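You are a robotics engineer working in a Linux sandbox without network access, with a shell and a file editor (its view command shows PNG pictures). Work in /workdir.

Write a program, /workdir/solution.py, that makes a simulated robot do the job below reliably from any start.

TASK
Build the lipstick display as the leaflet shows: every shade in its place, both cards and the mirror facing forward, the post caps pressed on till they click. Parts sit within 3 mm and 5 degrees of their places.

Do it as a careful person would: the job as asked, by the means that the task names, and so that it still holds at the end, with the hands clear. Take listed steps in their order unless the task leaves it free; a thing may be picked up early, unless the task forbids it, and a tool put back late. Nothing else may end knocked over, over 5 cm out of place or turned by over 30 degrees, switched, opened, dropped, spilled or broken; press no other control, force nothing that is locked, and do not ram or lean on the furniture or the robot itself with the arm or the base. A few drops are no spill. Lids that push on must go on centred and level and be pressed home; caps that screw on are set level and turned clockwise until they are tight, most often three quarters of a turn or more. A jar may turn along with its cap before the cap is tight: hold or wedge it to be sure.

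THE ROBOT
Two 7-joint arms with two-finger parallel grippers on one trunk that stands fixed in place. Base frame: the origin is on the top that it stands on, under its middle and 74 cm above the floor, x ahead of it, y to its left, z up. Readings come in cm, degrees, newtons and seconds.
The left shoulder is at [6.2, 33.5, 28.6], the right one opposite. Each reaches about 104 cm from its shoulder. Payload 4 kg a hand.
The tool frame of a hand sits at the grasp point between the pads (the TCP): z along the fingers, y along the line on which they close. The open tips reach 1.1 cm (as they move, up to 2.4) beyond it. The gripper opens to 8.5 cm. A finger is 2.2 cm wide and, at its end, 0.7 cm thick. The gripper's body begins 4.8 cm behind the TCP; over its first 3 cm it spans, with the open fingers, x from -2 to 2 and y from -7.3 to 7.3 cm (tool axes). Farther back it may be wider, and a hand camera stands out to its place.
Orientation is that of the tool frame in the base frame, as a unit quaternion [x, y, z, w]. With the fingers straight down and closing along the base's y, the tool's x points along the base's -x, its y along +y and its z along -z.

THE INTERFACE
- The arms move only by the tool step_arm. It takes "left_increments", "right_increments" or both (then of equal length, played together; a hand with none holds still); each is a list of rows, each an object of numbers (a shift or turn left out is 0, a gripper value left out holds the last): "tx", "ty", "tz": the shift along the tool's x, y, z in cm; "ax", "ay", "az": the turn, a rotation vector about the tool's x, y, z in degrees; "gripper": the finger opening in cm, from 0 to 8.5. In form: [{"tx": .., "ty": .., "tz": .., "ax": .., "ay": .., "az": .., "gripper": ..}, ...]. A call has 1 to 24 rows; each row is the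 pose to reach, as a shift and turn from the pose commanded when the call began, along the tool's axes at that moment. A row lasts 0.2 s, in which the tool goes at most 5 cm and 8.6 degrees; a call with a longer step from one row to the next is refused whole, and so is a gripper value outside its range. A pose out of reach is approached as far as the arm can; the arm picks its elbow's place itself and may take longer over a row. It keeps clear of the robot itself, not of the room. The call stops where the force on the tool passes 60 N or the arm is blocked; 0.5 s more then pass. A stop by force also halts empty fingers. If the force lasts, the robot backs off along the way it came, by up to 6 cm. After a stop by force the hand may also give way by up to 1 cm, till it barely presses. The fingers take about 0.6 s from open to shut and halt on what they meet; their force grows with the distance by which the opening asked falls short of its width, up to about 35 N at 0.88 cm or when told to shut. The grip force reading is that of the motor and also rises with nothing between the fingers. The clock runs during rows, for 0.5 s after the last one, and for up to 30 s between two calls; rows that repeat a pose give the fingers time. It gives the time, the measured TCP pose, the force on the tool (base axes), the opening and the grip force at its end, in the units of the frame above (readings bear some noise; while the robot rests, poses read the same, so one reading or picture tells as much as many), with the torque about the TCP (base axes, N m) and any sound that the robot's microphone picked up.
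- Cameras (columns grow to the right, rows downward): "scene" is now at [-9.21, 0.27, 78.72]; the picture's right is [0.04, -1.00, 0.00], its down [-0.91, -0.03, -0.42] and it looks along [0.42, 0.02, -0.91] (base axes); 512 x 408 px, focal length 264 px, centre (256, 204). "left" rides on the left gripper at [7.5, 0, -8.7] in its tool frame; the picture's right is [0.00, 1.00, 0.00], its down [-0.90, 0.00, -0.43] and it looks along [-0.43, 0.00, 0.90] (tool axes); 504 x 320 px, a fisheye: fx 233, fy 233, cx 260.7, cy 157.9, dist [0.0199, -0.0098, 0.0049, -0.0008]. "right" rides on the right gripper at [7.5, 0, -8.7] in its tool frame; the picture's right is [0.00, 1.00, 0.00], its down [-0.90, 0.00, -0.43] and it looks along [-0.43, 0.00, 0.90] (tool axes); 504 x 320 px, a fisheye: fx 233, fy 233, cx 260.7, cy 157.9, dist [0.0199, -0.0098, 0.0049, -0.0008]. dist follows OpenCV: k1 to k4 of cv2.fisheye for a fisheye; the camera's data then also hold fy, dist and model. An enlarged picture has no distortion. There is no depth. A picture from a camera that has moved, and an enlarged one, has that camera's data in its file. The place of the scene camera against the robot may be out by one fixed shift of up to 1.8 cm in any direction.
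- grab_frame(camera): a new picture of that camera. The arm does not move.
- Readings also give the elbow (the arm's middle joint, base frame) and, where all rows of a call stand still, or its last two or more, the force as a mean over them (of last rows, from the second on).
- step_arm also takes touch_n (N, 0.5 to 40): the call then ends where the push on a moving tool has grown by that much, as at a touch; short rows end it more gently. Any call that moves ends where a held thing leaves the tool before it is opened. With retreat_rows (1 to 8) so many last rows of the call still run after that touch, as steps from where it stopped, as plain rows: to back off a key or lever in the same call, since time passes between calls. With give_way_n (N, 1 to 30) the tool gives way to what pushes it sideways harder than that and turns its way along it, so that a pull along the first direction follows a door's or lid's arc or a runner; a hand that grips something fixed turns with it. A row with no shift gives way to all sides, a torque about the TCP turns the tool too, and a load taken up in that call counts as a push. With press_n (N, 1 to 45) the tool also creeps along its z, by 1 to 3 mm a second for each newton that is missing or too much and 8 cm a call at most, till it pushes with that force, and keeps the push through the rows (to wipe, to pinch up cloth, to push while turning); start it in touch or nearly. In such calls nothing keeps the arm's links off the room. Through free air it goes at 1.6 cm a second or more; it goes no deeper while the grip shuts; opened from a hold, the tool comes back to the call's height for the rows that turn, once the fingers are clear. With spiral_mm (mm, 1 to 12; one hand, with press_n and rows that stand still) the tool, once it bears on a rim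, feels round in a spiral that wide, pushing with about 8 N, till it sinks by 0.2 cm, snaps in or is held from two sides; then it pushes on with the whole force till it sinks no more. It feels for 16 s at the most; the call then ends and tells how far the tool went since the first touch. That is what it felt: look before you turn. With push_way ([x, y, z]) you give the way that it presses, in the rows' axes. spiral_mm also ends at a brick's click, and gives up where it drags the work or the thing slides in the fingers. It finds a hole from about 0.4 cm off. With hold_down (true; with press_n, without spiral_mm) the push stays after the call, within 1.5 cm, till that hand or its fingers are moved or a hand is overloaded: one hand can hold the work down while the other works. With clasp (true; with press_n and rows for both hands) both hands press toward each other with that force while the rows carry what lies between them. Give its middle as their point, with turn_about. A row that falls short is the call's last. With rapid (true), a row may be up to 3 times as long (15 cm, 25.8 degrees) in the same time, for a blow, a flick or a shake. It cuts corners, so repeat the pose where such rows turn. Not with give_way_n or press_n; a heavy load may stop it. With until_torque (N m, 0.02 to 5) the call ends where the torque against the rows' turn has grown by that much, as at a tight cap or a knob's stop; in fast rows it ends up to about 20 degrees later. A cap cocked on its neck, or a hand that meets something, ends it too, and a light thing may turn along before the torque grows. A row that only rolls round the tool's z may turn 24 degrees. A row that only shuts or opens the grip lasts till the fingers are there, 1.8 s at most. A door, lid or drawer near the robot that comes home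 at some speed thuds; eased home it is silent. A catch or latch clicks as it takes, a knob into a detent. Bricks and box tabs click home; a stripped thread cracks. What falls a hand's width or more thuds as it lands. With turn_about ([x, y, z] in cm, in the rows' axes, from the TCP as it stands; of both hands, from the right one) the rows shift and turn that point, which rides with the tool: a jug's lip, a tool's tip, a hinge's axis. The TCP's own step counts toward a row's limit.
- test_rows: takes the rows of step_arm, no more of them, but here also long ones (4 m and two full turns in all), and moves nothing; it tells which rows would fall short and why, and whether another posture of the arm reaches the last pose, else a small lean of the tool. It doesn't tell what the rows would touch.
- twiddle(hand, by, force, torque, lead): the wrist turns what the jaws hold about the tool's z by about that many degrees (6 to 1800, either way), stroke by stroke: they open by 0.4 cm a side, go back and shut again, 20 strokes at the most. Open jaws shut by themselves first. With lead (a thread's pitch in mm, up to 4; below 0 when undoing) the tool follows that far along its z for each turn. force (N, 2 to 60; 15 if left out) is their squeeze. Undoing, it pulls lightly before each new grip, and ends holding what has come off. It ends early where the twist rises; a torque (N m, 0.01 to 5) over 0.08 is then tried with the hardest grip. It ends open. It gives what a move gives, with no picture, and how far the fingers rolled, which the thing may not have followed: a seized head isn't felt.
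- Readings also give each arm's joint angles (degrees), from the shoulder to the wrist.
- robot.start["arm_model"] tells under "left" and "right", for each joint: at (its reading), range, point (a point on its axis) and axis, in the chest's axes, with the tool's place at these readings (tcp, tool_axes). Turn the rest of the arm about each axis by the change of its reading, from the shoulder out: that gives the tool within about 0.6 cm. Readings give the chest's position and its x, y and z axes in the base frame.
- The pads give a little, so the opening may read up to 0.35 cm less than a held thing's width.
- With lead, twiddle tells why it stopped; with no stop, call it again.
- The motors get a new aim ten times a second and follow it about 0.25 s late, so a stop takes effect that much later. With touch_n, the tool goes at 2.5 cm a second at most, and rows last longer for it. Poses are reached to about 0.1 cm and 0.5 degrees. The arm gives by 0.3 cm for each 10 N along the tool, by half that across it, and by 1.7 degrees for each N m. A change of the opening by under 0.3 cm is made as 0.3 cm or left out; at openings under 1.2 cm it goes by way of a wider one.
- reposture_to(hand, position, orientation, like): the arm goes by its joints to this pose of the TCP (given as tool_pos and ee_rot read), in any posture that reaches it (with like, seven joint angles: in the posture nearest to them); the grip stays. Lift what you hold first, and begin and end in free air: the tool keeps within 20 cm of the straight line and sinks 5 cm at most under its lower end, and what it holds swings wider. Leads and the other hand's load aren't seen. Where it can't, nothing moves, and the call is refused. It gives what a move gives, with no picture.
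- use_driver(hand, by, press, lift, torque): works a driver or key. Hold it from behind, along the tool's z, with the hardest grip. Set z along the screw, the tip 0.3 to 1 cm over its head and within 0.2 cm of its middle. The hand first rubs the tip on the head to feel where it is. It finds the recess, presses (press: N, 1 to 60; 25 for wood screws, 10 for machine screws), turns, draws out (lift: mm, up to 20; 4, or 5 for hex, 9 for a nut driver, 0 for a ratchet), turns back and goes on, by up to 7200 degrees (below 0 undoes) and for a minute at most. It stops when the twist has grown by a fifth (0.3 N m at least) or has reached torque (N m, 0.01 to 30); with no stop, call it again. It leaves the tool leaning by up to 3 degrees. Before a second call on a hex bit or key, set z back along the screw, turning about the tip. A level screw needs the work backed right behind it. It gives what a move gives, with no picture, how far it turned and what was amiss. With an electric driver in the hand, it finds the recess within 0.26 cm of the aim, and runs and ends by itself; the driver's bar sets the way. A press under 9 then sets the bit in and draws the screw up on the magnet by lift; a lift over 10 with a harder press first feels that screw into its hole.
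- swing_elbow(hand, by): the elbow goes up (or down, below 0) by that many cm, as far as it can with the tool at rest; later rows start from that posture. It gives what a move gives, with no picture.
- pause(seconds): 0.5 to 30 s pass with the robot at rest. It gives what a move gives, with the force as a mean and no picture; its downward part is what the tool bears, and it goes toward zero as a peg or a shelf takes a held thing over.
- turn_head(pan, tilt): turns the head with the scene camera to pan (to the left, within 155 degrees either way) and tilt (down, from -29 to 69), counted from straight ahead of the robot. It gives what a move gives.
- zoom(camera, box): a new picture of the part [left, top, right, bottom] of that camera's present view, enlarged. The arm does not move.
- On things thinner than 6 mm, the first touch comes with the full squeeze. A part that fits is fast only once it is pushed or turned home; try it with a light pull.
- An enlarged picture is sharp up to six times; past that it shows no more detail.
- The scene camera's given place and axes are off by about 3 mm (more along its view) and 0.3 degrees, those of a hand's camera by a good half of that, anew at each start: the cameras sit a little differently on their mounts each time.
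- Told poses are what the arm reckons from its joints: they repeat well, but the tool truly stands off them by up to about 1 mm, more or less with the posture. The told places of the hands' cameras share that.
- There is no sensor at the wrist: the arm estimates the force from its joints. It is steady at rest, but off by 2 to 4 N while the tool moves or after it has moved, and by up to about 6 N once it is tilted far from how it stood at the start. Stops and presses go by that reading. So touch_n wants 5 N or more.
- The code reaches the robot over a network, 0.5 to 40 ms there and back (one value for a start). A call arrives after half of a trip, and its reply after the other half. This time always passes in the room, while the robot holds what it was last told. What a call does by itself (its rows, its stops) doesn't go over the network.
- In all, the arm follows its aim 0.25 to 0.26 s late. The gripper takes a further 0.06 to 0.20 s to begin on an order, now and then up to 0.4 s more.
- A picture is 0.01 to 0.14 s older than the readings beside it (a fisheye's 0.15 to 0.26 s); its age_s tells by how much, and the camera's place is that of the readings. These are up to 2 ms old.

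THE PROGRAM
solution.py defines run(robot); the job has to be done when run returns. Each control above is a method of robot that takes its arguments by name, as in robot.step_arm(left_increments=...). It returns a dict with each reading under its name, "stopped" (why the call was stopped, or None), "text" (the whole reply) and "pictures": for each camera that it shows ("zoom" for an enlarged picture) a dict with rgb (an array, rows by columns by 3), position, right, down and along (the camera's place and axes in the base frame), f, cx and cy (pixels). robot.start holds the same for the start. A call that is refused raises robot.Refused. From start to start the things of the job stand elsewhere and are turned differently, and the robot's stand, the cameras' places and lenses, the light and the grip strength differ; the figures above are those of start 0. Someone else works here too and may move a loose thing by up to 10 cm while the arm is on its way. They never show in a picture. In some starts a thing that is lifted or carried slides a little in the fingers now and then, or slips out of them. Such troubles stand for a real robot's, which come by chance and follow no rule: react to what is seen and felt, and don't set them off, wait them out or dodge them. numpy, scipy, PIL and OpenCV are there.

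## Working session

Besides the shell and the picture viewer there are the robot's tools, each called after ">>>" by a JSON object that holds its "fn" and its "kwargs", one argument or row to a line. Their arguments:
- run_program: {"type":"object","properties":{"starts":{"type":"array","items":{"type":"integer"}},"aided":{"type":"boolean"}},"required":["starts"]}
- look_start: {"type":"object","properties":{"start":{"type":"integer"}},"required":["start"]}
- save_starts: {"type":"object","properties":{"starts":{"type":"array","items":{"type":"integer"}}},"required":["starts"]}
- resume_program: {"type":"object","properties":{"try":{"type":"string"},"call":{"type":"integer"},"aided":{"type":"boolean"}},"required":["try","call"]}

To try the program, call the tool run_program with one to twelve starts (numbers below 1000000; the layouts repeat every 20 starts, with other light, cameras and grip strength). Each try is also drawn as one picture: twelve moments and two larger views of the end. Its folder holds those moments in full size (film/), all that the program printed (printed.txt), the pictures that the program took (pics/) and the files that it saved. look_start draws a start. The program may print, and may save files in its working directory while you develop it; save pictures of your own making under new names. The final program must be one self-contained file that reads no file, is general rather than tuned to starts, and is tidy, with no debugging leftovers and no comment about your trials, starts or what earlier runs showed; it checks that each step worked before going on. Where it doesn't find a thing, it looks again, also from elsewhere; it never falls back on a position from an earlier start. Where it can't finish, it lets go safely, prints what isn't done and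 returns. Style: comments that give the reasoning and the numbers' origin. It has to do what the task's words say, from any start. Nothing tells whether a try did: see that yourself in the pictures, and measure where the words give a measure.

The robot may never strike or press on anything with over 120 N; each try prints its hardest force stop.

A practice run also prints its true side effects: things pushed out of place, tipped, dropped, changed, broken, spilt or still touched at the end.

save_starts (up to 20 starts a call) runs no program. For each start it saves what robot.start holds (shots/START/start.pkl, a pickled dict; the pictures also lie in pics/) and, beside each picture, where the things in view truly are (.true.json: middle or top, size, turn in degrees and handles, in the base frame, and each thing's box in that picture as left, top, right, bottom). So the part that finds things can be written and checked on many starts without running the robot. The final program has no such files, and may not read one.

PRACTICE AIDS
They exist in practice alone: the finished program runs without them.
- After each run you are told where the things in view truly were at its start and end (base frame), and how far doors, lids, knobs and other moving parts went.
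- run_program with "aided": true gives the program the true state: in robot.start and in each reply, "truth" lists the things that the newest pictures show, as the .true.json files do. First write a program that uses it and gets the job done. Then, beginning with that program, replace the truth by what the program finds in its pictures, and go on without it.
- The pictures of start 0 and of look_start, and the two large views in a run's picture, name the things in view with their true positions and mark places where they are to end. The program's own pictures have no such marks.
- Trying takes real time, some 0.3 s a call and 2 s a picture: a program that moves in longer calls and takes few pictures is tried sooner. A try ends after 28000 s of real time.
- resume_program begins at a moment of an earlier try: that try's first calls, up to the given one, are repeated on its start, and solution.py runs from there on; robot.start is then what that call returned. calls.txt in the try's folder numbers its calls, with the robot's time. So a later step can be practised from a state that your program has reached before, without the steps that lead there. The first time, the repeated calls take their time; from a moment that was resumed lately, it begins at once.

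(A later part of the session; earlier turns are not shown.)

```bash
cd /workdir && cat src/d_shapes.py src/e_parts.py
```

```text
# ---------------------------------------------------------------------------------------------------------------------
# Shapes: every thing is a few boxes and drums. They serve both to find it in a picture and to keep clear of it.
# ---------------------------------------------------------------------------------------------------------------------

def circle(radius, z, x=0.0, y=0.0, count=12):
    angles = np.arange(count) * 2 * np.pi / count
    return np.c_[x + radius * np.cos(angles), y + radius * np.sin(angles), np.full(count, z)]


def lattice(xs, ys, zs):
    return np.array(list(itertools.product(xs, ys, zs)), float)


def line(middle, way, half):
    """Points along an edge, short of its rounded corners, and the way from each to the next."""
    reach = max(half - 0.15, half / 3)
    steps = np.linspace(-reach, reach, 8 if reach < 3 else 16)
    return middle + steps[:, None] * way, np.tile(way * (steps[1] - steps[0]), (len(steps), 1))


@dataclass
class Solid:
    shape: str              # "box" or "drum"; one of no height is a mere outline, such as the rim of a hole
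    frame: np.ndarray       # its middle and axes in the frame of its thing
    half: np.ndarray
    sharp: bool = True      # whether its edges are known well enough to go by
    bevel: float = 0.0      # the radius to which a box's edges are rounded, or that of a dome that tops a drum

    def gaps(self, points):
        """How far the points lie outside it (below 0: inside)."""
        local = np.abs(carry(inverse(self.frame), points))
        over = local - self.half
        if self.shape == "drum":
            over = np.stack([norm(local[..., :2]) - self.half[0], over[..., 2]], -1)
        return norm(np.maximum(over, 0)) + np.minimum(over.max(-1), 0)

    def hides(self, points, eye):
        """Which points it hides from the eye. It is taken a little thinner, so that it does not hide its own edges."""
        half = self.half - 0.04 - 0.3 * self.bevel
        if half.min() <= 0:
            return np.zeros(len(points), bool)
        start = carry(inverse(self.frame), points)
        way = carry(inverse(self.frame), eye) - start + 1e-9
        ends = np.sort([(-half - start) / way, (half - start) / way], axis=0)
        enter, leave = ends[0].max(-1), ends[1].min(-1)
        if self.shape == "drum":
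            square = (way[:, :2] ** 2).sum(-1)
            middle = -(start * way)[:, :2].sum(-1) / square
            chord = middle ** 2 - ((start[:, :2] ** 2).sum(-1) - half[0] ** 2) / square
            chord = np.sign(chord) * np.sqrt(np.abs(chord))
            enter, leave = np.maximum(enter, middle - chord), np.minimum(leave, middle + chord)
        return np.maximum(enter, 0) < np.minimum(leave, 1)

    def edges(self, eye):
        """Points on the edges that face the eye, and for each the way to the next one along its edge."""
        pieces = (self.box_edges if self.shape == "box" else self.drum_edges)(carry(inverse(self.frame), eye))
        points, ways = map(np.vstack, zip(*pieces, np.zeros((2, 0, 3))))
        return carry(self.frame, points), ways @ self.frame[:3, :3].T

    def box_edges(self, eye):
        half, axes = self.half, np.eye(3)
        for axis in range(3 if half[2] else 2):
            one, two = (other for other in range(3) if other != axis)
            for a, b in itertools.product((1, -1), (1, -1) if half[two] else (1,)):
                faces = int(a * eye[one] > half[one]) + int(b * eye[two] > half[two])
                outward = a * axes[one] + b * axes[two]
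                core = outward * (half - self.bevel)
                if faces == 1:      # an outline lies where the line of sight grazes the rounding
                    graze = cross(axes[axis], eye - core)
                    outward = graze * np.sign(graze @ outward)
                if faces:
                    yield line(core + self.bevel * unit(outward), axes[axis], half[axis])

    def drum_edges(self, eye):
        (radius, _, half), ring, arc = self.half, circle(1, 0, count=30), np.radians(12) * self.half[0]
        for level in (-1,) if self.bevel else (1, -1) if half else (1,):
            seen = ring[(ring @ eye > radius) | (level * eye[2] > half)]
            yield radius * seen + level * half * UP, arc * seen[:, (1, 0, 2)] * (-1, 1, 0)
        for side in (1, -1) if half and norm(eye[:2]) > radius else ():
            angle = np.arctan2(eye[1], eye[0]) + side * np.arccos(radius / norm(eye[:2]))
            yield line((radius * np.cos(angle), radius * np.sin(angle), -self.bevel / 2), UP, half - self.bevel / 2)
        if self.bevel:
            centre = (half - radius) * UP
            toward, share = unit(eye - centre), radius / norm(eye - centre)
            across = unit(cross(toward, (0.6, 0.8, 0)))
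            ring = ring @ np.array([across, cross(toward, across), toward])
            outline = radius * (share * toward + np.sqrt(1 - share ** 2) * ring)
            yield (centre + outline)[outline[:, 2] > 0], arc * np.cross(toward, ring)[outline[:, 2] > 0]

    def skin(self, spacing):
        """Points all over its surface."""
        steps = [np.linspace(-1, 1, int(np.ceil(2 * half / spacing)) + 1 + (self.shape == "drum")) for half in self.half]
        grid = np.array(list(itertools.product(*steps)))
        grid = grid[np.abs(grid).max(-1) == 1]
        if self.shape == "drum":
            grid[:, :2] = unit(grid[:, :2]) * np.abs(grid[:, :2]).max(-1, keepdims=True)
        return carry(self.frame, grid * self.half)


def box(depth, width, low, high, x=0.0, y=0.0, sharp=True, bevel=0.0):
    return Solid("box", shift(x, y, (low + high) / 2), np.array([depth, width, high - low]) / 2, sharp, bevel)


def drum(diameter, low, high, x=0.0, y=0.0, sharp=True, bevel=0.0):
    return Solid("drum", shift(x, y, (low + high) / 2), np.array([diameter, diameter, high - low]) / 2, sharp, bevel)


def placed(solids, frame, grown=0.0):
    return [Solid(solid.shape, frame @ solid.frame, solid.half + grown, solid.sharp, solid.bevel) for solid in solids]


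def finger_reach(opening):
    """How far the fingertips reach beyond the TCP: they swing on links of 5.75 cm, from 1.1 cm when open to 2.4."""
    return np.sqrt(5.75 ** 2 - (3.7 - (8.54 - opening) / 2) ** 2) - 3.3


@lru_cache
def finger_solids(opening):
    """The fingers and the body between them in the tool frame, as measured in pictures that the other hand took."""
    tip, inner = finger_reach(opening), opening / 2
    solids = [box(3.8, 8.4, -9.7, -4.8)]
    for side in (1, -1):
        solids += [box(2.2, 0.7, tip - 0.7, tip, y=side * (inner + 0.35)),
                   box(2.2, 1.35, tip - 4.4, tip - 0.7, y=side * (inner + 0.675)),
                   box(2.8, 2.4, tip - 5.6, tip - 4.3, y=side * (inner + 1.5))]
        # Each finger's two links, as bars between their joints.
        for depth, *joints in ((2.8, (inner + 2.4, tip - 5.1), (6.05, -7.3)),
                               (3.8, (inner + 0.7, tip - 4.6), (1.3, -6.7))):
            start, end = (np.array([0, side * y, z]) for y, z in joints)
            lean = np.degrees(np.arctan2(start[1] - end[1], end[2] - start[2]))
            solids.append(Solid("box", shift(*(start + end) / 2) @ turn(x=lean),
                                np.array([depth / 2, 0.6, norm(end - start) / 2 + 0.45])))
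    return solids


@lru_cache
def hand_solids(opening):
    """The fingers, the wrist, a counterweight and the two cameras."""
    return finger_solids(opening) + [drum(7.5, -13, -9.7), drum(9.2, -31, -13), box(2.5, 2.6, -12, -8, x=-4.25),
                                     box(6.1, 2.6, -12.5, -9, x=6.75), box(4.1, 9.2, -18, -13, x=5.75)]


def moving_hand_solids(first, last):
    """The hand while its fingers go from one opening to another: as they close, their tips reach farther."""
    narrow, wide = sorted((round(first, 1), round(last, 1)))
    return hand_solids(wide) + ([box(2.2, wide + 1.4, -4.8, finger_reach(narrow))] if wide > narrow + 0.3 else [])


# ---------------------------------------------------------------------------------------------------------------------
# The things of the job, as measured in enlarged pictures. A thing's frame lies at the middle of its foot, with z up
# and its face toward -x.
# ---------------------------------------------------------------------------------------------------------------------

# Red, green and blue as shares of those of the bare table.
COLOURS = {"red": (0.99, 0.30, 0.32), "orange": (1.2, 0.57, 0.46), "pink": (1.18, 0.74, 0.95),
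           "purple": (0.5, 0.33, 0.48), "beige": (1.03, 0.76, 0.64), "brown": (0.56, 0.39, 0.34),
           "gold": (1.1, 0.92, 0.55), "rose": (1.11, 0.92, 0.96), "wood": (0.72, 0.6, 0.45)}
# The shades from left to right, as the leaflet's view from above shows them.
LIPSTICK_SHADES = ("red", "orange", "pink", "purple", "beige", "brown")
GLOSS_SHADES = ("pink", "orange", "red", "purple")

BASE_TOP, SOCKET_TOP, RACK_TOP, RACK_FLOOR = 2.6, 3.8, 2.3, 0.5
RINGS = [(-4.2, 9 - 3.6 * i) for i in range(6)]
SOCKETS = [(6.2, 11.5), (6.2, -11.5)]
RISER_PLACE, POT_PLACE, MIRROR_PLACE, STRIP_PLACE = (1, 0), (0, 12.8), (0, -12.8), (-7.3, 0)
RISER_HOLES = [(0, 6 - 4 * i) for i in range(4)]
RACK_PLACES = [(0, 8.5), (0, 2.5), (0, -7), (4.3, 0), (-4.3, 0)]     # the posts, mirror, header card and shade strip
RISER_TOP, POST_TOP, HEADER_HEIGHT, CAP_TOP = 4.4, 16.0, 7.0, 2.3
FLOOR, GROOVE, PEG, HOLE = 0.8, 7.2, 0.8, 1.8
QUARTERS = (0, 90, 180, 270)


@dataclass
class Patch:
    """Points of a thing that show a colour, or with wanted=False points beside it that show any other."""
    colour: str
    points: np.ndarray
    wanted: bool = True


@dataclass
class Grasp:
    hand: np.ndarray        # the tool's pose in the thing's frame
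    width: float
    cost: float


@dataclass(eq=False)
class Thing:
    name: str
    solids: list
    patches: list = ()
    grasps: list = ()
    period: float = 360.0       # the turn about z after which it has the same shape; 0 if it is round
    slack: tuple = (1.3, 4)     # how much sliding and swinging between the pads to look for in a picture
    sides: list = ((90, 0),)    # how else it can rest: tipped by the first angle, after a turn about z by the second
    tells: list = ()            # patches that tell its ends, sides or shade apart however it rests
    low_grasps: list = ()       # the grasps for when it lies
    marks: list = ()            # outlines that tell its sides apart
    pose: np.ndarray = None     # None while it is held or lost
    haunts: tuple = ()          # where to look first once it is lost

    @cached_property
    def skin(self):
        spacing = 0.5 if max(solid.half.max() for solid in self.solids) < 20 else 1.5
        return np.vstack([solid.skin(spacing) for solid in self.solids if solid.half.all()])

    @cached_property
    def corners(self):
        return lattice(*zip(self.skin.min(0), self.skin.max(0)))

    @cached_property
    def middle(self):
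        return self.corners.mean(0)

    @cached_property
    def size(self):
        return np.ptp(self.corners, axis=0)

    @property
    def fallen(self):
        return lies(self.pose)

    def stances(self):
        """How it can stand with its middle over the origin."""
        step = 15 if self.period == 90 else 5
        return [turn(z=yaw) for yaw in np.arange(-self.period / 2, self.period / 2, step)] or [np.eye(4)]

    def resting(self, sides, step):
        """How it can rest on these sides with its middle over the origin."""
        frames = [turn(y=tilt) @ turn(z=roll) @ shift(*-self.middle) for tilt, roll in sides]
        frames = [shift(z=-carry(frame, self.skin)[:, 2].min()) @ frame for frame in frames]
        return [turn(z=yaw) @ frame for frame in frames
                for yaw in np.arange(0, 360 if self.period or abs(frame[2, 2]) < 0.5 else 1, step)]

    def spins(self):
        """The turns that make no difference to how it is held or placed."""
        return [turn(z=yaw) for yaw in range(0, 360, {0: 15, 180: 180}.get(self.period, 360))]


def lies(frame):
    return tilt_of(frame) > 45


def grasps(width, yaws, heights, pitches=(0, 10, -10, 20, -20, 30, -30, 40, 50), offset=0.0):
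    """Grasps from above with the fingertips at one of the heights (the first holds best), upright or leaning about
    the middle of the pads' last 1.8 cm. offset moves the hand along the thing toward its camera's side."""
    return sorted((Grasp(shift(z=height + 0.9) @ turn(z=yaw) @ shift(x=-offset) @ fingers_down(0, pitch)
                         @ shift(z=0.9 - finger_reach(width)), width, abs(pitch) / 15 + 0.5 * rank)
                   for yaw in yaws for rank, height in enumerate(heights) for pitch in pitches),
                  key=lambda grasp: grasp.cost)


def low_grasps(width, yaws, height, thickness=None, pitches=(45, 60, 70, 90, 120), cost=0):
    """Grasps across a lying thing. Those that lean to its top share the quarter turn between taking it and setting it
    upright; the others only get it out of a tight place. Lying or standing, the corners of the fingertips, 1.1 cm from
    their middle, stay 0.2 cm over the table."""
    result = []
    for yaw, pitch, sign in itertools.product(yaws, pitches, (1, -1)):
        sine, cosine = np.abs([np.sin(np.radians(pitch)), np.cos(np.radians(pitch))])
        past_axis = min(((thickness or width) / 2 - 0.2 - 1.1 * cosine) / sine, 0.9)
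        middle = max(height, 0.2 + 1.1 * sine + past_axis * cosine) if pitch < 90 else height
        hand = shift(z=middle) @ fingers_down(yaw, sign * pitch) @ shift(z=past_axis - finger_reach(width))
        result.append(Grasp(hand, width, cost))
    return result


def end_grasps(width, yaws, length):
    """Grasps from end to end for a lying thing that has no room at its sides."""
    return [Grasp(shift(z=length / 2) @ fingers_down(yaw, 90) @ turn(z=roll)
                  @ shift(z=width / 2 - 0.3 - finger_reach(length)), length, 1) for yaw in yaws for roll in (90, -90)]


def lipstick(shade):
    """A tube with a chamfered top; the four outlines are the edges of its gold band and its label."""
    solids = [drum(2.08, 0.1, 7.04), drum(1.93, 7.04, 7.2, sharp=False), drum(1.78, 7.2, 7.2)]
    top = [Patch(shade, circle(0.35, 7.2, count=6)), Patch(shade, circle(0.8, 7.2)),
           Patch(shade, circle(1.45, 7.2), False), Patch(shade, circle(2.2, 7.2), False),
           Patch("gold", circle(0.85, 7.8), False)]
    tells = [Patch(shade, np.vstack([circle(1.04, z) for z in (1, 2, 5.5, 6.5)] + [circle(0.5, 7.2)])),
             Patch("gold", circle(1.04, 2.88, count=24))]
    return Thing(f"{shade} lipstick", solids + [drum(2.08, z, z) for z in (2.96, 3.27, 3.55, 4.65)], top,
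                 grasps(2.1, [0], (5.0, 5.7)), 0, tells=tells, low_grasps=low_grasps(2.1, [0], 4.8) + end_grasps(2.1, [0], 7.2))


def gloss(shade):
    solids = [box(1.9, 1.9, 0, 5.28, bevel=0.18), box(1.9, 1.9, 5.2, 7.8, bevel=0.18), drum(1.4, 7.8, 7.8)]
    top = [Patch(shade, circle(0.35, 7.8, count=6)), Patch("gold", lattice((-0.7, 0.7), (-0.7, 0.7), [7.8])),
           Patch(shade, circle(1.1, 7.8), False)]
    tells = [Patch(shade, np.vstack([circle(0.95, z, count=4) for z in (0.5, 1.3, 2.1)] + [circle(0.35, 7.8)])),
             Patch("gold", np.vstack([circle(0.95, z, count=4) for z in (5.7, 6.5, 7.3)] + [circle(1, 7.8, count=8)]))]
    return Thing(f"{shade} gloss", solids, top, grasps(1.9, QUARTERS, (5.7, 6.3)), 90,
                 tells=tells, low_grasps=low_grasps(1.9, (0, 180), 6.2) + end_grasps(1.9, (0, 180), 7.8))


def cap():
    solids = [drum(2.4, 0, 2.2, bevel=1.2), *placed([drum(0.76, 0, 0)], turn(x=180))]
    top = [Patch("dark", circle(0.7, 1.3, count=8)), Patch("bare", circle(2.2, 1.3)),
           Patch("dark", circle(2.2, 1.3), False)]
    tells = [Patch("dark", np.vstack([circle(0.8, 0), circle(1.2, 0.7), circle(0.7, 1.98)]))]
    return Thing("post cap", solids, top, grasps(2.4, [0], [0.25], [0]) + grasps(2.4, [0], [0.65], (20, -20, 30, 40, 50)),
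                 0, (1.0, 0), ((90, 0), (142, 0), (180, 0)), tells, low_grasps=low_grasps(2.4, [0], 0.7) + end_grasps(2.4, [0], CAP_TOP))


def pot():
    solids = [drum(3.62, 0, 5.4), drum(3.3, 5.4, 5.4), drum(2.9, 5.4, 6.8, sharp=False)]
    top = [Patch("speckled", circle(0.4, 6.0, count=6)), Patch("speckled", circle(1.0, 6.0)),
           Patch("bare", circle(2.6, 5.3)), Patch("speckled", circle(2.9, 5.3), False),
           Patch("tinted", circle(1.0, 6.0), False)]
    return Thing("wand pot", solids, top, grasps(3.6, [0], (3.0, 3.6)), 0,
                 tells=[Patch("speckled", circle(1.45, 6.0))], low_grasps=low_grasps(3.6, [0], 3.6))


def riser():
    """From its side or its top, it is turned onto its end first and from there onto its foot."""
    holes, on_end = [y for _, y in RISER_HOLES], shift(0, 8.5, RISER_TOP / 2) @ turn(x=90)
    by_end = [Grasp(on_end @ grasp.hand, grasp.width, 0)
              for width, yaws, thickness in ((RISER_TOP, (0, 180), 4.0), (4.0, (90, 270), RISER_TOP))
              for grasp in low_grasps(width, yaws, 14.5, thickness, (30, 45, 60))]
    return Thing("gloss riser", [box(4, 17, 0, RISER_TOP)] + [box(2.04, 2.04, RISER_TOP, RISER_TOP, y=y) for y in holes],
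                 [Patch("rose", lattice([x], range(-8, 9, 2), [RISER_TOP])) for x in (-1.5, 1.5)] +
                 [Patch("rose", lattice((-1, 0, 1), [y], [RISER_TOP])) for y in (-7.8, 0, 7.8)] +
                 [Patch("rose", lattice((-0.5, 0.5), holes, [RISER_TOP]), False),
                  Patch("rose", lattice((-2.6, 2.6), range(-8, 9, 2), [RISER_TOP]), False)],
                 grasps(4.0, (90, 270), [2.7]), 180, sides=((90, 0), (180, 0), (90, 90)), low_grasps=by_end)


def post():
    """Its groove is on its -y side."""
    solids = [box(2, 2.41, 0, POST_TOP, bevel=0.16), drum(0.69, POST_TOP, 16.7), drum(0.56, 16.78, 16.78),
              box(0.5, 0.66, POST_TOP, POST_TOP, y=-0.86)]
    top = [Patch("gold", lattice((-0.6, 0.6), (-0.7, 0, 0.7), [POST_TOP])), Patch("gold", circle(2.0, POST_TOP), False)]
    groove = Solid("box", shift(0, -1.205, POST_TOP - GROOVE / 2) @ turn(x=90), np.array([0.25, GROOVE / 2, 0]))
    lying = [grasp for height, pitches in ((10, (45, 60, 70, 90, 120)), (13, (45, 60, 90)), (6, (90,)), (3, (90, 120)))
             for width, yaws, thickness in ((2.4, (0, 180), 2.0), (2.0, (90, 270), 2.4))
             for grasp in low_grasps(width, yaws, height, thickness, pitches, abs(height - 10) / 5)]
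    return Thing("post", solids, top, grasps(2.0, (90, 270), [13.0]), sides=[(90, roll) for roll in QUARTERS],
                 low_grasps=lying, marks=[groove])


def card(name, length, height, overlap):
    """The hand's camera sees a held card edge-on. With the card's end 1 cm beyond the camera, the end of its top edge
    stands out as one clean outline; its height and slope do not show."""
    return Thing(name, [box(0.3, length, 0, height)], slack=(0, 0),
                 grasps=grasps(0.3, (90, 270), [height - overlap], (0, -5, -10, -20), length / 2 - 8.5) +
                 grasps(0.3, (90, 270), [height - overlap], [8], length / 2 - 9.1))


def mirror():
    """Stem and back are rose. The hand's camera sees only the rim of a held mirror, the same however it has swung."""
    disc = Solid("drum", shift(z=9.2) @ turn(y=90), np.array([2.97, 2.97, 0.4]))
    return Thing("mirror", [box(0.8, 1.38, 0, 6.3), disc], slack=(1.3, 0),
                 grasps=grasps(0.8, (90, 270), (9.3, 10.0), (0, 10, 20, 30, 40, -10, -20, -30)),
                 sides=((90, 0), (90, 180)),
                 low_grasps=low_grasps(1.38, (0, 180), 3.5, 0.8) + low_grasps(5.94, (0, 180), 9.2, 0.8, [90], 1),
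                 tells=[Patch("rose", lattice([0.4 * side], (-1.5, 0, 1.5), (7.7, 9.2, 10.7)), side > 0) for side in (1, -1)])


def base():
    solids = [box(17, 32, 0, BASE_TOP), box(4.16, 17.16, BASE_TOP, BASE_TOP, *RISER_PLACE),
              box(0.42, 21.8, BASE_TOP, BASE_TOP, *STRIP_PLACE), drum(3.76, BASE_TOP, BASE_TOP, *POT_PLACE),
              box(0.9, 1.5, BASE_TOP, BASE_TOP, *MIRROR_PLACE)]
    solids += [drum(diameter, BASE_TOP, BASE_TOP, *place) for place in RINGS for diameter in (2.96, 2.38)]
    for place in SOCKETS:
        solids += [box(3.32, 3.72, BASE_TOP, SOCKET_TOP, *place), box(2.12, 2.52, SOCKET_TOP, SOCKET_TOP, *place)]
    rings = np.vstack([circle(1.34, BASE_TOP, *place) for place in RINGS])
    beyond = np.vstack([circle(1.34, BASE_TOP, -4.2, y) for y in (12.6, -12.6)])
    return Thing("base", solids, [Patch("tinted", rings[i:i + 24]) for i in (0, 24, 48)] +
                 [Patch("tinted", np.vstack([circle(0.6, BASE_TOP, *place, 4) for place in RINGS]), False),
                  Patch("tinted", beyond, False),
                  Patch("dark", lattice((-8, -6.4, -2, 4, 7.5), (-15, -7.2, 0, 7.2, 15), [BASE_TOP]))])


def rack():
    beside = [lattice((-7, 7), range(-12, 13, 4), [RACK_TOP]), lattice(range(-4, 5, 2), (-14, 14), [RACK_TOP])]
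    return Thing("rack", [box(11, 25, 0, RACK_TOP)],
                 [Patch("wood", lattice((-5, -2.5, 2.5, 5), ys, [RACK_TOP])) for ys in ((-12, -11), (-4, 4), (11, 12))]
                 + [Patch("wood", np.vstack(beside), False)])


def leaflet():
    """An A3 sheet on a stand, leaning back by 30 degrees. The black view from above, low on its right, marks it."""
    def on_sheet(ys, zs):
        return carry(turn(y=30), lattice([0], ys, zs))

    across = (-19, -16, -13.4, -11, -7.8)
    return Thing("leaflet", placed([box(2.4, 44, -1, 30.7, x=0.4)], turn(y=30)),
                 [Patch("dark", on_sheet(across, (1.75, 7.5))), Patch("dark", on_sheet((-18.8, -7.8), (2.9, 4.6, 6.35))),
                  Patch("dark", on_sheet((-3, -1, 1, 3), (2.3, 2.9))),
                  Patch("dark", on_sheet((-20.3, -6.2), (1.75, 4.6, 7.5)), False),
                  Patch("dark", on_sheet(across, (0.6, 10.4)), False)])


def robot_body(arms):
    """The arms' columns and the mast of the head, with 0.5 cm to spare."""
    columns = [drum(width, low, high, *arm.shoulder[:2]) for arm in arms
               for width, low, high in ((10.4, 0, 19), (14, 19, 36))]
    pole = Solid("drum", shift(-7.5, 0, 41.5) @ turn(y=-13.4), np.array([2.5, 2.5, 33]))
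    return Thing("robot", columns + [drum(11, 0, 4.5), box(19, 6, 0, 11, x=-2), pole], pose=np.eye(4))
```

```bash
cd /workdir && cat src/f_fit.py src/g_search.py src/h_plan.py
```

```text
# ---------------------------------------------------------------------------------------------------------------------
# Fitting a shape to the edges in pictures
# ---------------------------------------------------------------------------------------------------------------------

def moved(frame, change):
    """The frame after a small change: a shift (first three numbers) and a turn along its own axes."""
    return frame @ shift(*change[:3]) @ turn(*change[3:])


class Edges:
    """The edges of a shape that one view should show, and how sharply the picture changes to either side of them."""
    STEP = 0.5      # pixels between two samples across an edge

    def __init__(self, view, solids, frame, reach, screens=()):
        eye = carry(inverse(frame), view.eye)
        points, ways = map(np.vstack, zip(*(solid.edges(eye) for solid in solids if solid.sharp)))
        world = carry(frame, points)
        pixels = view.pixels(world)
        along = view.pixels(carry(frame, points + 0.01 * unit(ways))) - pixels
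        scale = view.focal / norm(world - view.eye)     # pixels in a cm
        keep = view.holds(pixels, 6) & (norm(along) > 0.002 * scale)        # an edge seen end-on tells nothing
        for solid in placed(solids, frame) + view.fingers + list(screens):
            keep[keep] = ~solid.hides(world[keep], view.eye)
        self.view, self.points, self.pixels, self.scale = view, points[keep], pixels[keep], scale[keep]
        along = unit(along[keep])
        self.across = along[:, ::-1] * (1, -1)
        half = int(reach * scale.mean() / self.STEP) + 6
        self.steps = np.arange(-half, half + 1) * self.STEP
        self.slope = np.zeros((len(self.points), len(self.steps)))
        if len(self.points):
            spots = self.pixels[:, None] + self.steps[:, None] * self.across[:, None]
            profile = np.mean([sample(view.smooth, spots + tap * along[:, None]) for tap in (-3, -1.5, 0, 1.5, 3)], 0)
            self.slope[:, 1:-1] = norm(profile[:, 2:] - profile[:, :-2])
        # Weak and strong edges count nearly alike: gloss makes some very strong, and shade hides others.
        crest = cv2.dilate(self.slope, np.ones((1, 3))) == self.slope if len(self.points) else False
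        self.crests = np.where(crest, self.slope ** 2 / (self.slope ** 2 + view.grain ** 2), 0)

    def offsets(self, frame, camera=None):
        """How far across themselves the edges move in the picture when the shape takes this pose."""
        return ((self.view.pixels(carry(frame, self.points), camera) - self.pixels) * self.across).sum(-1)

    def match(self, frame, window):
        """Takes for each point the best edge within about window cm of where this pose puts it."""
        spread = np.maximum(window * self.scale, 1.2)[:, None]
        worth = self.crests * np.exp(-0.5 * ((self.steps - self.offsets(frame)[:, None]) / spread) ** 2)
        rows, best = np.arange(len(worth)), np.clip(worth.argmax(1), 1, len(self.steps) - 2)
        before, at, after = (self.slope[rows, best + i] for i in (-1, 0, 1))
        vertex = np.clip((after - before) / (2 * np.maximum(2 * at - before - after, 1e-9)), -1, 1)
        self.found, self.worth = self.steps[best] + self.STEP * vertex, worth[rows, best]

    def misses(self, frame, camera=None):
        """The matched edges' distances from the shape at this pose, in cm."""
        return (self.offsets(frame, camera) - self.found) / self.scale * np.sqrt(self.worth)


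def fit(solids, frame, views, reach, screens=()):
    """The pose near frame at which the solids' edges lie best on those of the views, and the share of edges found.

    reach tells for each shift and turn along the frame's axes how far off the pose may be; 0 holds it fixed."""
    reach, first = np.array(reach, float), frame
    free = np.flatnonzero(reach)

    def changed(numbers):
        change = np.zeros(6)
        change[free] = numbers
        return moved(first, change)

    size = max(norm(solid.frame[:3, 3]) + norm(solid.half) for solid in solids)
    span = min(norm(reach[:3]) + np.radians(norm(reach[3:])) * size, 1.5)
    seen = [edges for edges in (Edges(view, solids, frame, span, screens) for view in views) if len(edges.points)]
    if not seen:
        return frame, 0.0
    # First a search over the whole reach, with the edges' motion taken as linear, in rounds that narrow it down.
    rates = [np.array([edges.offsets(changed(step * 0.1)) * 10 for step in np.diag(reach[free])]) for edges in seen]
    count = max(int(6000 ** (1 / len(free))) // 2, 2)
    grid = np.array(list(itertools.product(np.linspace(-1, 1, 2 * min(count, 15) + 1), repeat=len(free))))
    numbers = np.zeros(len(free))
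    for share in (1, 0.3):
        trials, score = numbers + share * grid, 0
        for edges, rate in zip(seen, rates):
            blur = max(share * np.abs(rate).max(0).mean() / count / edges.STEP / 2, 2)
            worth = cv2.GaussianBlur(edges.crests, (0, 1), blur) * blur
            spots = np.clip((trials @ rate - edges.steps[0]) / edges.STEP + 0.5, 0, len(edges.steps) - 1).astype(int)
            score = score + worth[np.arange(len(worth)), spots].sum(1)
        numbers = trials[np.argmax(score * (1 - 0.03 * (trials ** 2).sum(1)))]
    numbers = numbers * reach[free]
    for window in (0.06, 0.04, 0.03):
        frame = changed(numbers)
        seen = [edges for edges in (Edges(view, solids, frame, 0.2, screens) for view in views) if len(edges.points)]
        if not seen:
            return first, 0.0
        for edges in seen:
            edges.match(frame, window)
        numbers = least_squares(
            lambda x: np.concatenate([edges.misses(changed(x)) for edges in seen] + [0.02 * x / reach[free]]),
            numbers, loss="soft_l1", f_scale=0.015, x_scale=reach[free]).x
    return changed(numbers), float(np.concatenate([edges.worth for edges in seen]).mean())


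def support(solids, frame, views, screens):
    """How many more of the solids' edges the views bear out than not."""
    seen = [edges for edges in (Edges(view, solids, frame, 0.2, screens) for view in views) if len(edges.points)]
    for edges in seen:
        edges.match(frame, 0.04)
    return sum((2 * edges.worth - 1).sum() for edges in seen)


# ---------------------------------------------------------------------------------------------------------------------
# Searching the table by colour
# ---------------------------------------------------------------------------------------------------------------------

TABLE_LOW, TABLE_HIGH = (-14, -72), (74, 76)


def table_colour(view):
    """The bare table's colour in a view: that of the lighter ones among its nearly grey pixels."""
    rgb = view.rgb[::6, ::6].reshape(-1, 3) + 4.0
    red, blue = np.log(rgb[:, 0] / rgb[:, 1]), np.log(rgb[:, 2] / rgb[:, 1])
    grey = rgb[(np.abs(red) < 0.25) & (np.abs(blue + 0.08) < 0.28)]
    grey = grey if len(grey) > 50 else rgb
    low, high = np.percentile(grey[:, 1], (50, 90))
    return np.median(grey[(grey[:, 1] >= low) & (grey[:, 1] <= high)], axis=0) - 4


def likeness(view, colour):
    """How well each pixel fits a colour, from 0 to 1. Light and gloss change a colour's hue least."""
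    if colour not in view.likenesses:
        rgb = cv2.GaussianBlur((view.rgb / table_colour(view)).astype(np.float32), (0, 0), 0.7)
        light = rgb.max(-1) + 0.02
        tint = (rgb[..., ::2] - rgb[..., 1:2]) / light[..., None]
        if colour == "dark":
            misfit = (light / 0.25) ** 2 + (norm(tint) * light / 0.05) ** 2
        elif colour == "bare":
            misfit = (np.log(light / 0.95) / 0.2) ** 2 + (norm(tint) / 0.04) ** 2
        elif colour == "tinted":
            misfit = (0.3 / (norm(tint) + 1e-3)) ** 2
        elif colour == "speckled":
            blur = 0.3 * view.focal / view.eye[2]       # the wands' tips are 0.3 cm thick
            spread = cv2.GaussianBlur(np.abs(light - cv2.GaussianBlur(light, (0, 0), blur)), (0, 0), blur)
            misfit = (0.16 / (spread + 1e-3)) ** 2 + (norm(cv2.GaussianBlur(tint, (0, 0), blur)) / 0.1) ** 2
        else:
            model = np.array(COLOURS[colour])
            aim = (model[::2] - model[1]) / model.max()
            strength, hue = norm(aim), unit(aim)
            misfit = ((tint @ hue - strength) / (0.02 + 0.15 * strength)) ** 2 + (np.log(light / model.max()) / 0.2) ** 2 \
                + (tint @ (hue[1], -hue[0]) / (0.07 if colour in ("gold", "wood") else 0.03)) ** 2
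        view.likenesses[colour] = (255 / (1 + (misfit / 4) ** 2)).astype(np.uint8)       # bytes, to save memory
    return view.likenesses[colour] / np.float32(255)


def agreement(thing, frame, views):
    """How well the views show the colours that tell a thing's ends, sides or shade apart; 1 if it has none."""
    result = 1.0
    for patch in thing.tells:
        points, shown = carry(frame, patch.points), []
        for view in views:
            pixels = view.pixels(points)
            seen = view.holds(pixels) & ~np.any([solid.hides(points, view.eye) for solid in placed(thing.solids, frame)], 0)
            shown += list(sample(likeness(view, patch.colour), pixels[None])[0, seen])
        if shown:
            result *= (np.mean(shown) if patch.wanted else 1 - np.mean(shown)) ** (1 / len(thing.tells))
    return result


class Chart:
    """What several views show of the table at a given height, laid over one another."""
    CELL = 0.2
    PLANE = 1.5     # about the middle of a lying thing

    def __init__(self, views, low=TABLE_LOW, high=TABLE_HIGH):
        self.views, self.low, self.layers = views, low, {}
        self.shape = tuple(np.rint(np.subtract(high, low) / self.CELL).astype(int) + 1)
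        self.places = low + self.CELL * np.stack(np.indices(self.shape), -1)

    def spread(self, view, image, height=PLANE):
        """An image in the view's pixels, as it falls on the cells at this height."""
        lens = np.array([[view.focal, 0, view.middle[0]], [0, view.focal, view.middle[1]], [0, 0, 1]])
        cells = np.array([[0, self.CELL, self.low[0]], [self.CELL, 0, self.low[1]], [0, 0, height], [0, 0, 1]])
        return cv2.warpPerspective(image, lens @ inverse(view.camera)[:3] @ cells, self.shape[::-1],
                                   flags=cv2.INTER_LINEAR | cv2.WARP_INVERSE_MAP)

    def layer(self, colour, height):
        if (colour, height) not in self.layers:
            total = sum(self.spread(view, np.dstack([likeness(view, colour) * view.weight, view.weight]), height)
                        for view in self.views)
            self.layers[colour, height] = total[..., 0] / (total[..., 1] + 0.05)
        return self.layers[colour, height]

    def score(self, patches, stance):
        """For each cell, how well a thing that stood there, turned like stance, would explain the colours."""
        result = np.ones(self.shape, np.float32)
        for patch in patches:
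            mean = np.zeros(self.shape, np.float32)
            for x, y, z in carry(stance, patch.points):
                step = np.array([[1, 0, y / self.CELL], [0, 1, x / self.CELL]])
                mean += cv2.warpAffine(self.layer(patch.colour, round(z * 5) / 5), step, self.shape[::-1],
                                       flags=cv2.INTER_NEAREST | cv2.WARP_INVERSE_MAP) / len(patch.points)
            result *= mean if patch.wanted else 1 - mean
        return np.maximum(result, 0) ** (1 / sum(patch.wanted for patch in patches))

    def search(self, patches, stances, taken=(), count=1):
        """Scores and poses for the likeliest places outside the solids that are taken."""
        scores = np.array([self.score(patches, stance) for stance in stances])
        best, found = scores.max(0), []
        while len(found) < count and best.max() > 0:
            cell = np.unravel_index(best.argmax(), self.shape)
            if all(solid.gaps(np.r_[self.places[cell], 1]) > 0.5 for solid in taken):
                found.append((float(best[cell]), shift(*self.places[cell]) @ stances[scores[:, cell[0], cell[1]].argmax()]))
            best[norm(self.places - self.places[cell]) < 2] = 0
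        return found

    def slopes(self, view, height=PLANE):
        """A view's slope in each cell as a complex number. Its angle is doubled, so that an edge counts the same
        whichever side is the lighter one."""
        down, across = np.gradient(self.spread(view, view.smooth, height), axis=(0, 1))
        squares = ((down + 1j * across) ** 2).sum(-1)
        return squares / np.sqrt(np.abs(squares) + 1e-6)

    def changes(self, earlier, known):
        """Places, the largest first, where most views show edges that are neither in the earlier views from the same
        stations nor within the known solids."""
        total, weights, five = 0, 0.1, np.ones((5, 5))
        for view, old in zip(self.views, earlier):
            weight = self.spread(view, view.weight * view.beside(known))
            weight *= cv2.erode(weight * self.spread(old, old.weight), five) > 0
            now, before = np.abs(self.slopes(view)), cv2.dilate(np.abs(self.slopes(old)), np.ones((3, 3)))
            total += weight * cv2.dilate(np.float32(now > 2 * view.grain + 1.3 * before) * (weight > 0), five)
            weights += weight
        _, _, stats, middles = cv2.connectedComponentsWithStats(cv2.dilate(np.uint8(total > weights / 2), five))
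        areas = stats[1:, cv2.CC_STAT_AREA] * self.CELL ** 2      # a cap, the smallest part, makes 18 square cm
        return [self.low + self.CELL * middles[1 + i, ::-1] for i in np.argsort(-areas) if areas[i] > 6]


def scan(solids, stances, views, spot, known):
    """For each stance: how well the solids' edges can lie on those of the views within 4 cm of the spot, and where.
    Each view is spread out at every whole cm of height, so that a shift of the stance is the same shift of cells."""
    chart, reach = Chart(views, spot - 14, spot + 14), int(4 / Chart.CELL)
    scores = np.zeros((len(stances), 2 * reach + 1, 2 * reach + 1), np.float32)
    for view in views:
        fields, mask = [], view.weight * view.beside(known)
        for height in range(int(POST_TOP) + 5):
            free, slopes = cv2.erode(chart.spread(view, mask, height), np.ones((3, 3))) > 0, chart.slopes(view, height)
            slopes *= free * np.abs(slopes) / (np.abs(slopes) ** 2 + (5 * view.grain) ** 2)
            fields.append(cv2.GaussianBlur(np.float32(np.dstack([slopes.real, slopes.imag, free])), (0, 0), 0.6))
        windows = np.lib.stride_tricks.sliding_window_view(np.array(fields), scores.shape[1:], (1, 2))
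        for score, stance in zip(scores, stances):
            shape = placed(solids, shift(*spot) @ stance)
            points, ways = map(np.vstack, zip(*(solid.edges(view.eye) for solid in shape if solid.sharp)))
            seen = ~np.any([solid.hides(points, view.eye) for solid in shape], axis=0)
            rays, heights = np.array([points, points + ways])[:, seen] - view.eye, np.rint(points[seen, 2]).astype(int)
            starts, ends = view.eye[:2] + rays[..., :2] * (heights[:, None] - view.eye[2]) / rays[..., 2:]
            across = -((ends - starts) @ (1, 1j)) ** 2 / (norm(ends - starts) + 1e-6)
            rows, columns = np.clip(np.rint((starts - chart.low) / Chart.CELL).astype(int) - reach, 0, windows.shape[1] - 1).T
            # An edge that should show and does not counts against the stance.
            weights = np.float32([across.real, across.imag, -0.2 * np.abs(across)]).T
            score += np.tensordot(weights, windows[heights.clip(0, len(fields) - 1), rows, columns])
    cells = [np.array(np.unravel_index(score.argmax(), score.shape)) for score in scores]
    return [(float(score.max()), shift(*spot + (cell - reach) * Chart.CELL) @ stance)
            for score, cell, stance in zip(scores, cells, stances)]


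# ---------------------------------------------------------------------------------------------------------------------
# Choosing arm, grasp and way
# ---------------------------------------------------------------------------------------------------------------------

LET_GO = 0.6        # the fingers open by this much more than a thing's width to let go of it
ROOMY, TIGHT = (2.0,), (1.3, 0.7)       # the room to keep round hand and load on the way
OVER_PARTS = 9.5    # whatever travels stays above this height: the tallest loose part is 7.8 cm


def cloud_of(things):
    """Points on the things' surfaces, sorted by y so that those near a place are quickly cut out."""
    points = np.vstack([carry(thing.pose, thing.skin) for thing in things if thing.pose is not None])
    return np.asfortranarray(points[np.argsort(points[:, 1])])


def lowest(solids, hand):
    rows = hand[2] @ np.array([solid.frame for solid in solids])
    return np.min(rows[:, 3] - (np.abs(rows[:, :3]) * [solid.half for solid in solids]).sum(1))


def clearance(solids, hand, cloud, enough=1.0):
    """The gap between solids that ride on the hand and the cloud's points, or enough if it is wider."""
    if lowest(solids, hand) < 0.1:
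        return -1.0
    frames = hand @ np.array([solid.frame for solid in solids])
    extents = np.einsum("nij,nj->ni", np.abs(frames[:, :3, :3]), [solid.half for solid in solids]) + enough
    lows, highs = frames[:, :3, 3] - extents, frames[:, :3, 3] + extents

    def within(points, low, high):
        x, _, z = (points := points[slice(*np.searchsorted(points[:, 1], (low[1], high[1])))]).T
        return points[(x > low[0]) & (x < high[0]) & (z > low[2]) & (z < high[2])]

    cloud = within(cloud, lows.min(0), highs.max(0))
    for solid, low, high in zip(solids, lows, highs) if len(cloud) else ():
        near = within(cloud, low, high)
        if len(near) and enough > 0:
            enough = min(enough, solid.gaps(carry(inverse(hand), near)).min())
    return enough


def strain(arm, hand, opening, cloud, limit=np.inf):
    """How awkward a pose is for an arm, by its posture and the room around the hand; infinite if over the limit."""
    if hand[2, 2] > -0.4:       # leaning by over 65 degrees, the wrist would come near the table
        return np.inf
    cost = norm(hand[:2, 3] - arm.shoulder[:2]) / 50 + 2 * max(FOLDED + 2 - norm(wrist_of(hand) - arm.shoulder), 0) \
        + max(14 - arm.headroom(hand), 0) / 2
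    for rise in (0, 4, 8):
        wrist_turn = arm.wrist_turn(shift(z=rise) @ hand) if cost < limit else None
        if wrist_turn is None or abs(wrist_turn) > 165:
            return np.inf
        cost += (wrist_turn / 350) ** 2
    gap = 1.0
    for rise in (0, 3, 6):
        gap = clearance(hand_solids(opening), shift(z=rise) @ hand, cloud, gap)
        if gap < 0.12 or cost + 6 * (1 - gap) ** 2 > limit:
            return np.inf
    return cost + 6 * (1 - gap) ** 2


@dataclass
class Plan:
    arm: Arm
    grasp: Grasp
    spin: np.ndarray        # the thing's turn about its own axis that the grasp counts from
    opening: float
    place: np.ndarray       # where the thing, so turned, is to be let go
    cost: float


def plan_move(arms, thing, start, places, cloud, barred):
    """The least awkward way to take a thing at start and bring it to one of the places, or None. barred lists arms with
    poses that they have turned out not to reach."""
    def rate(hand, opening, limit):
        if any(other is arm and norm((wrist_of(hand) - wrist_of(bad))[:2]) < 3 for other, bad in barred):
            return np.inf
        return strain(arm, hand, opening, cloud, limit)

    best = Plan(None, None, None, 0, None, np.inf)
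    for grasp, arm in itertools.product(thing.low_grasps if lies(start) else thing.grasps, arms):
        put, goal = best.cost - grasp.cost - 0.4, None      # no way of taking it costs less than 0.4
        for place in places if put > 0 else ():
            cost = rate(place @ grasp.hand, min(grasp.width + LET_GO, WIDE), put)
            put, goal = (cost, place) if cost < put else (put, goal)
        for (extra, toll), spin in itertools.product(((2.0, 0), (1.1, 1.0)), thing.spins() if goal is not None else ()):
            cost, opening = grasp.cost + put + toll, min(grasp.width + extra, WIDE)
            cost += rate(start @ spin @ grasp.hand, opening, best.cost - cost)
            if cost < best.cost:
                best = Plan(arm, grasp, spin, opening, goal, cost)
    return best if best.arm else None


def arch(arm, start, goal, solids, cloud, room):
    """Straight up and round the shoulder to a pose over the goal, as low as leaves this room all round; or None."""
    def raised(hand, height, most=np.inf):
        return shift(z=min(max(height - hand[2, 3], 0), arm.headroom(hand), most)) @ hand

    def free(hand, room=room):
        return clearance(solids, hand, cloud, room + 0.1) > room

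    for height in range(int(min(start[2, 3], goal[2, 3])), 48):
        first, last = raised(start, height), raised(goal, height)
        if any(high[2, 3] > low[2, 3] + GROOVE + 0.5 and not free(high, 0.1) for low, high in ((start, first), (goal, last))):
            break       # what is met past the depth of the deepest hole overhangs the way up
        if lowest(solids, last) > OVER_PARTS and free(last) and free(first):
            way = arm.swing(first, last)
            way = [raised(hand, height, 3 * min(i + 1, len(way) - 1 - i)) for i, hand in enumerate(way)]
            if all(arm.wrist_turn(hand) is not None and lowest(solids, hand) > OVER_PARTS and free(hand) for hand in way):
                return [first] + way
    return None


def sidestep(arm, hand, solids, cloud, length):
    """For a pose that may be hemmed in: a rise over the parts and the level step that gains most room; or None."""
    if not length:
        return []
    over = shift(z=max(OVER_PARTS + 0.5 - lowest(solids, hand), 0)) @ hand
    steps = [shift(*step) @ over for step in circle(length, 0)]
    steps = [step for step in steps if all(
        arm.wrist_turn(frame) is not None and clearance(solids, frame, cloud) > 0.1
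        for frame in (between(over, step, share) for share in np.linspace(0, 1, length // 2 + 1)))]
    rooms = [min(clearance(solids, shift(z=z) @ step, cloud, 8) for z in (0, 8)) for step in steps]
    return [over, steps[np.argmax(rooms)]] if steps else None


def ways(arm, start, goal, solids, cloud, rooms):
    """Lists of poses that lead from start to a pose over the goal, the roomiest and plainest first."""
    outs, backs = (lru_cache(partial(sidestep, arm, hand, solids, cloud)) for hand in (start, goal))
    for room, out, back in itertools.product(rooms, (0, 8, 16), (0, 8, 16)):
        if outs(out) is not None and backs(back) is not None:
            way = arch(arm, ([start] + outs(out))[-1], ([goal] + backs(back))[-1], solids, cloud, room)
            if way:
                yield outs(out) + way + backs(back)[::-1]
```

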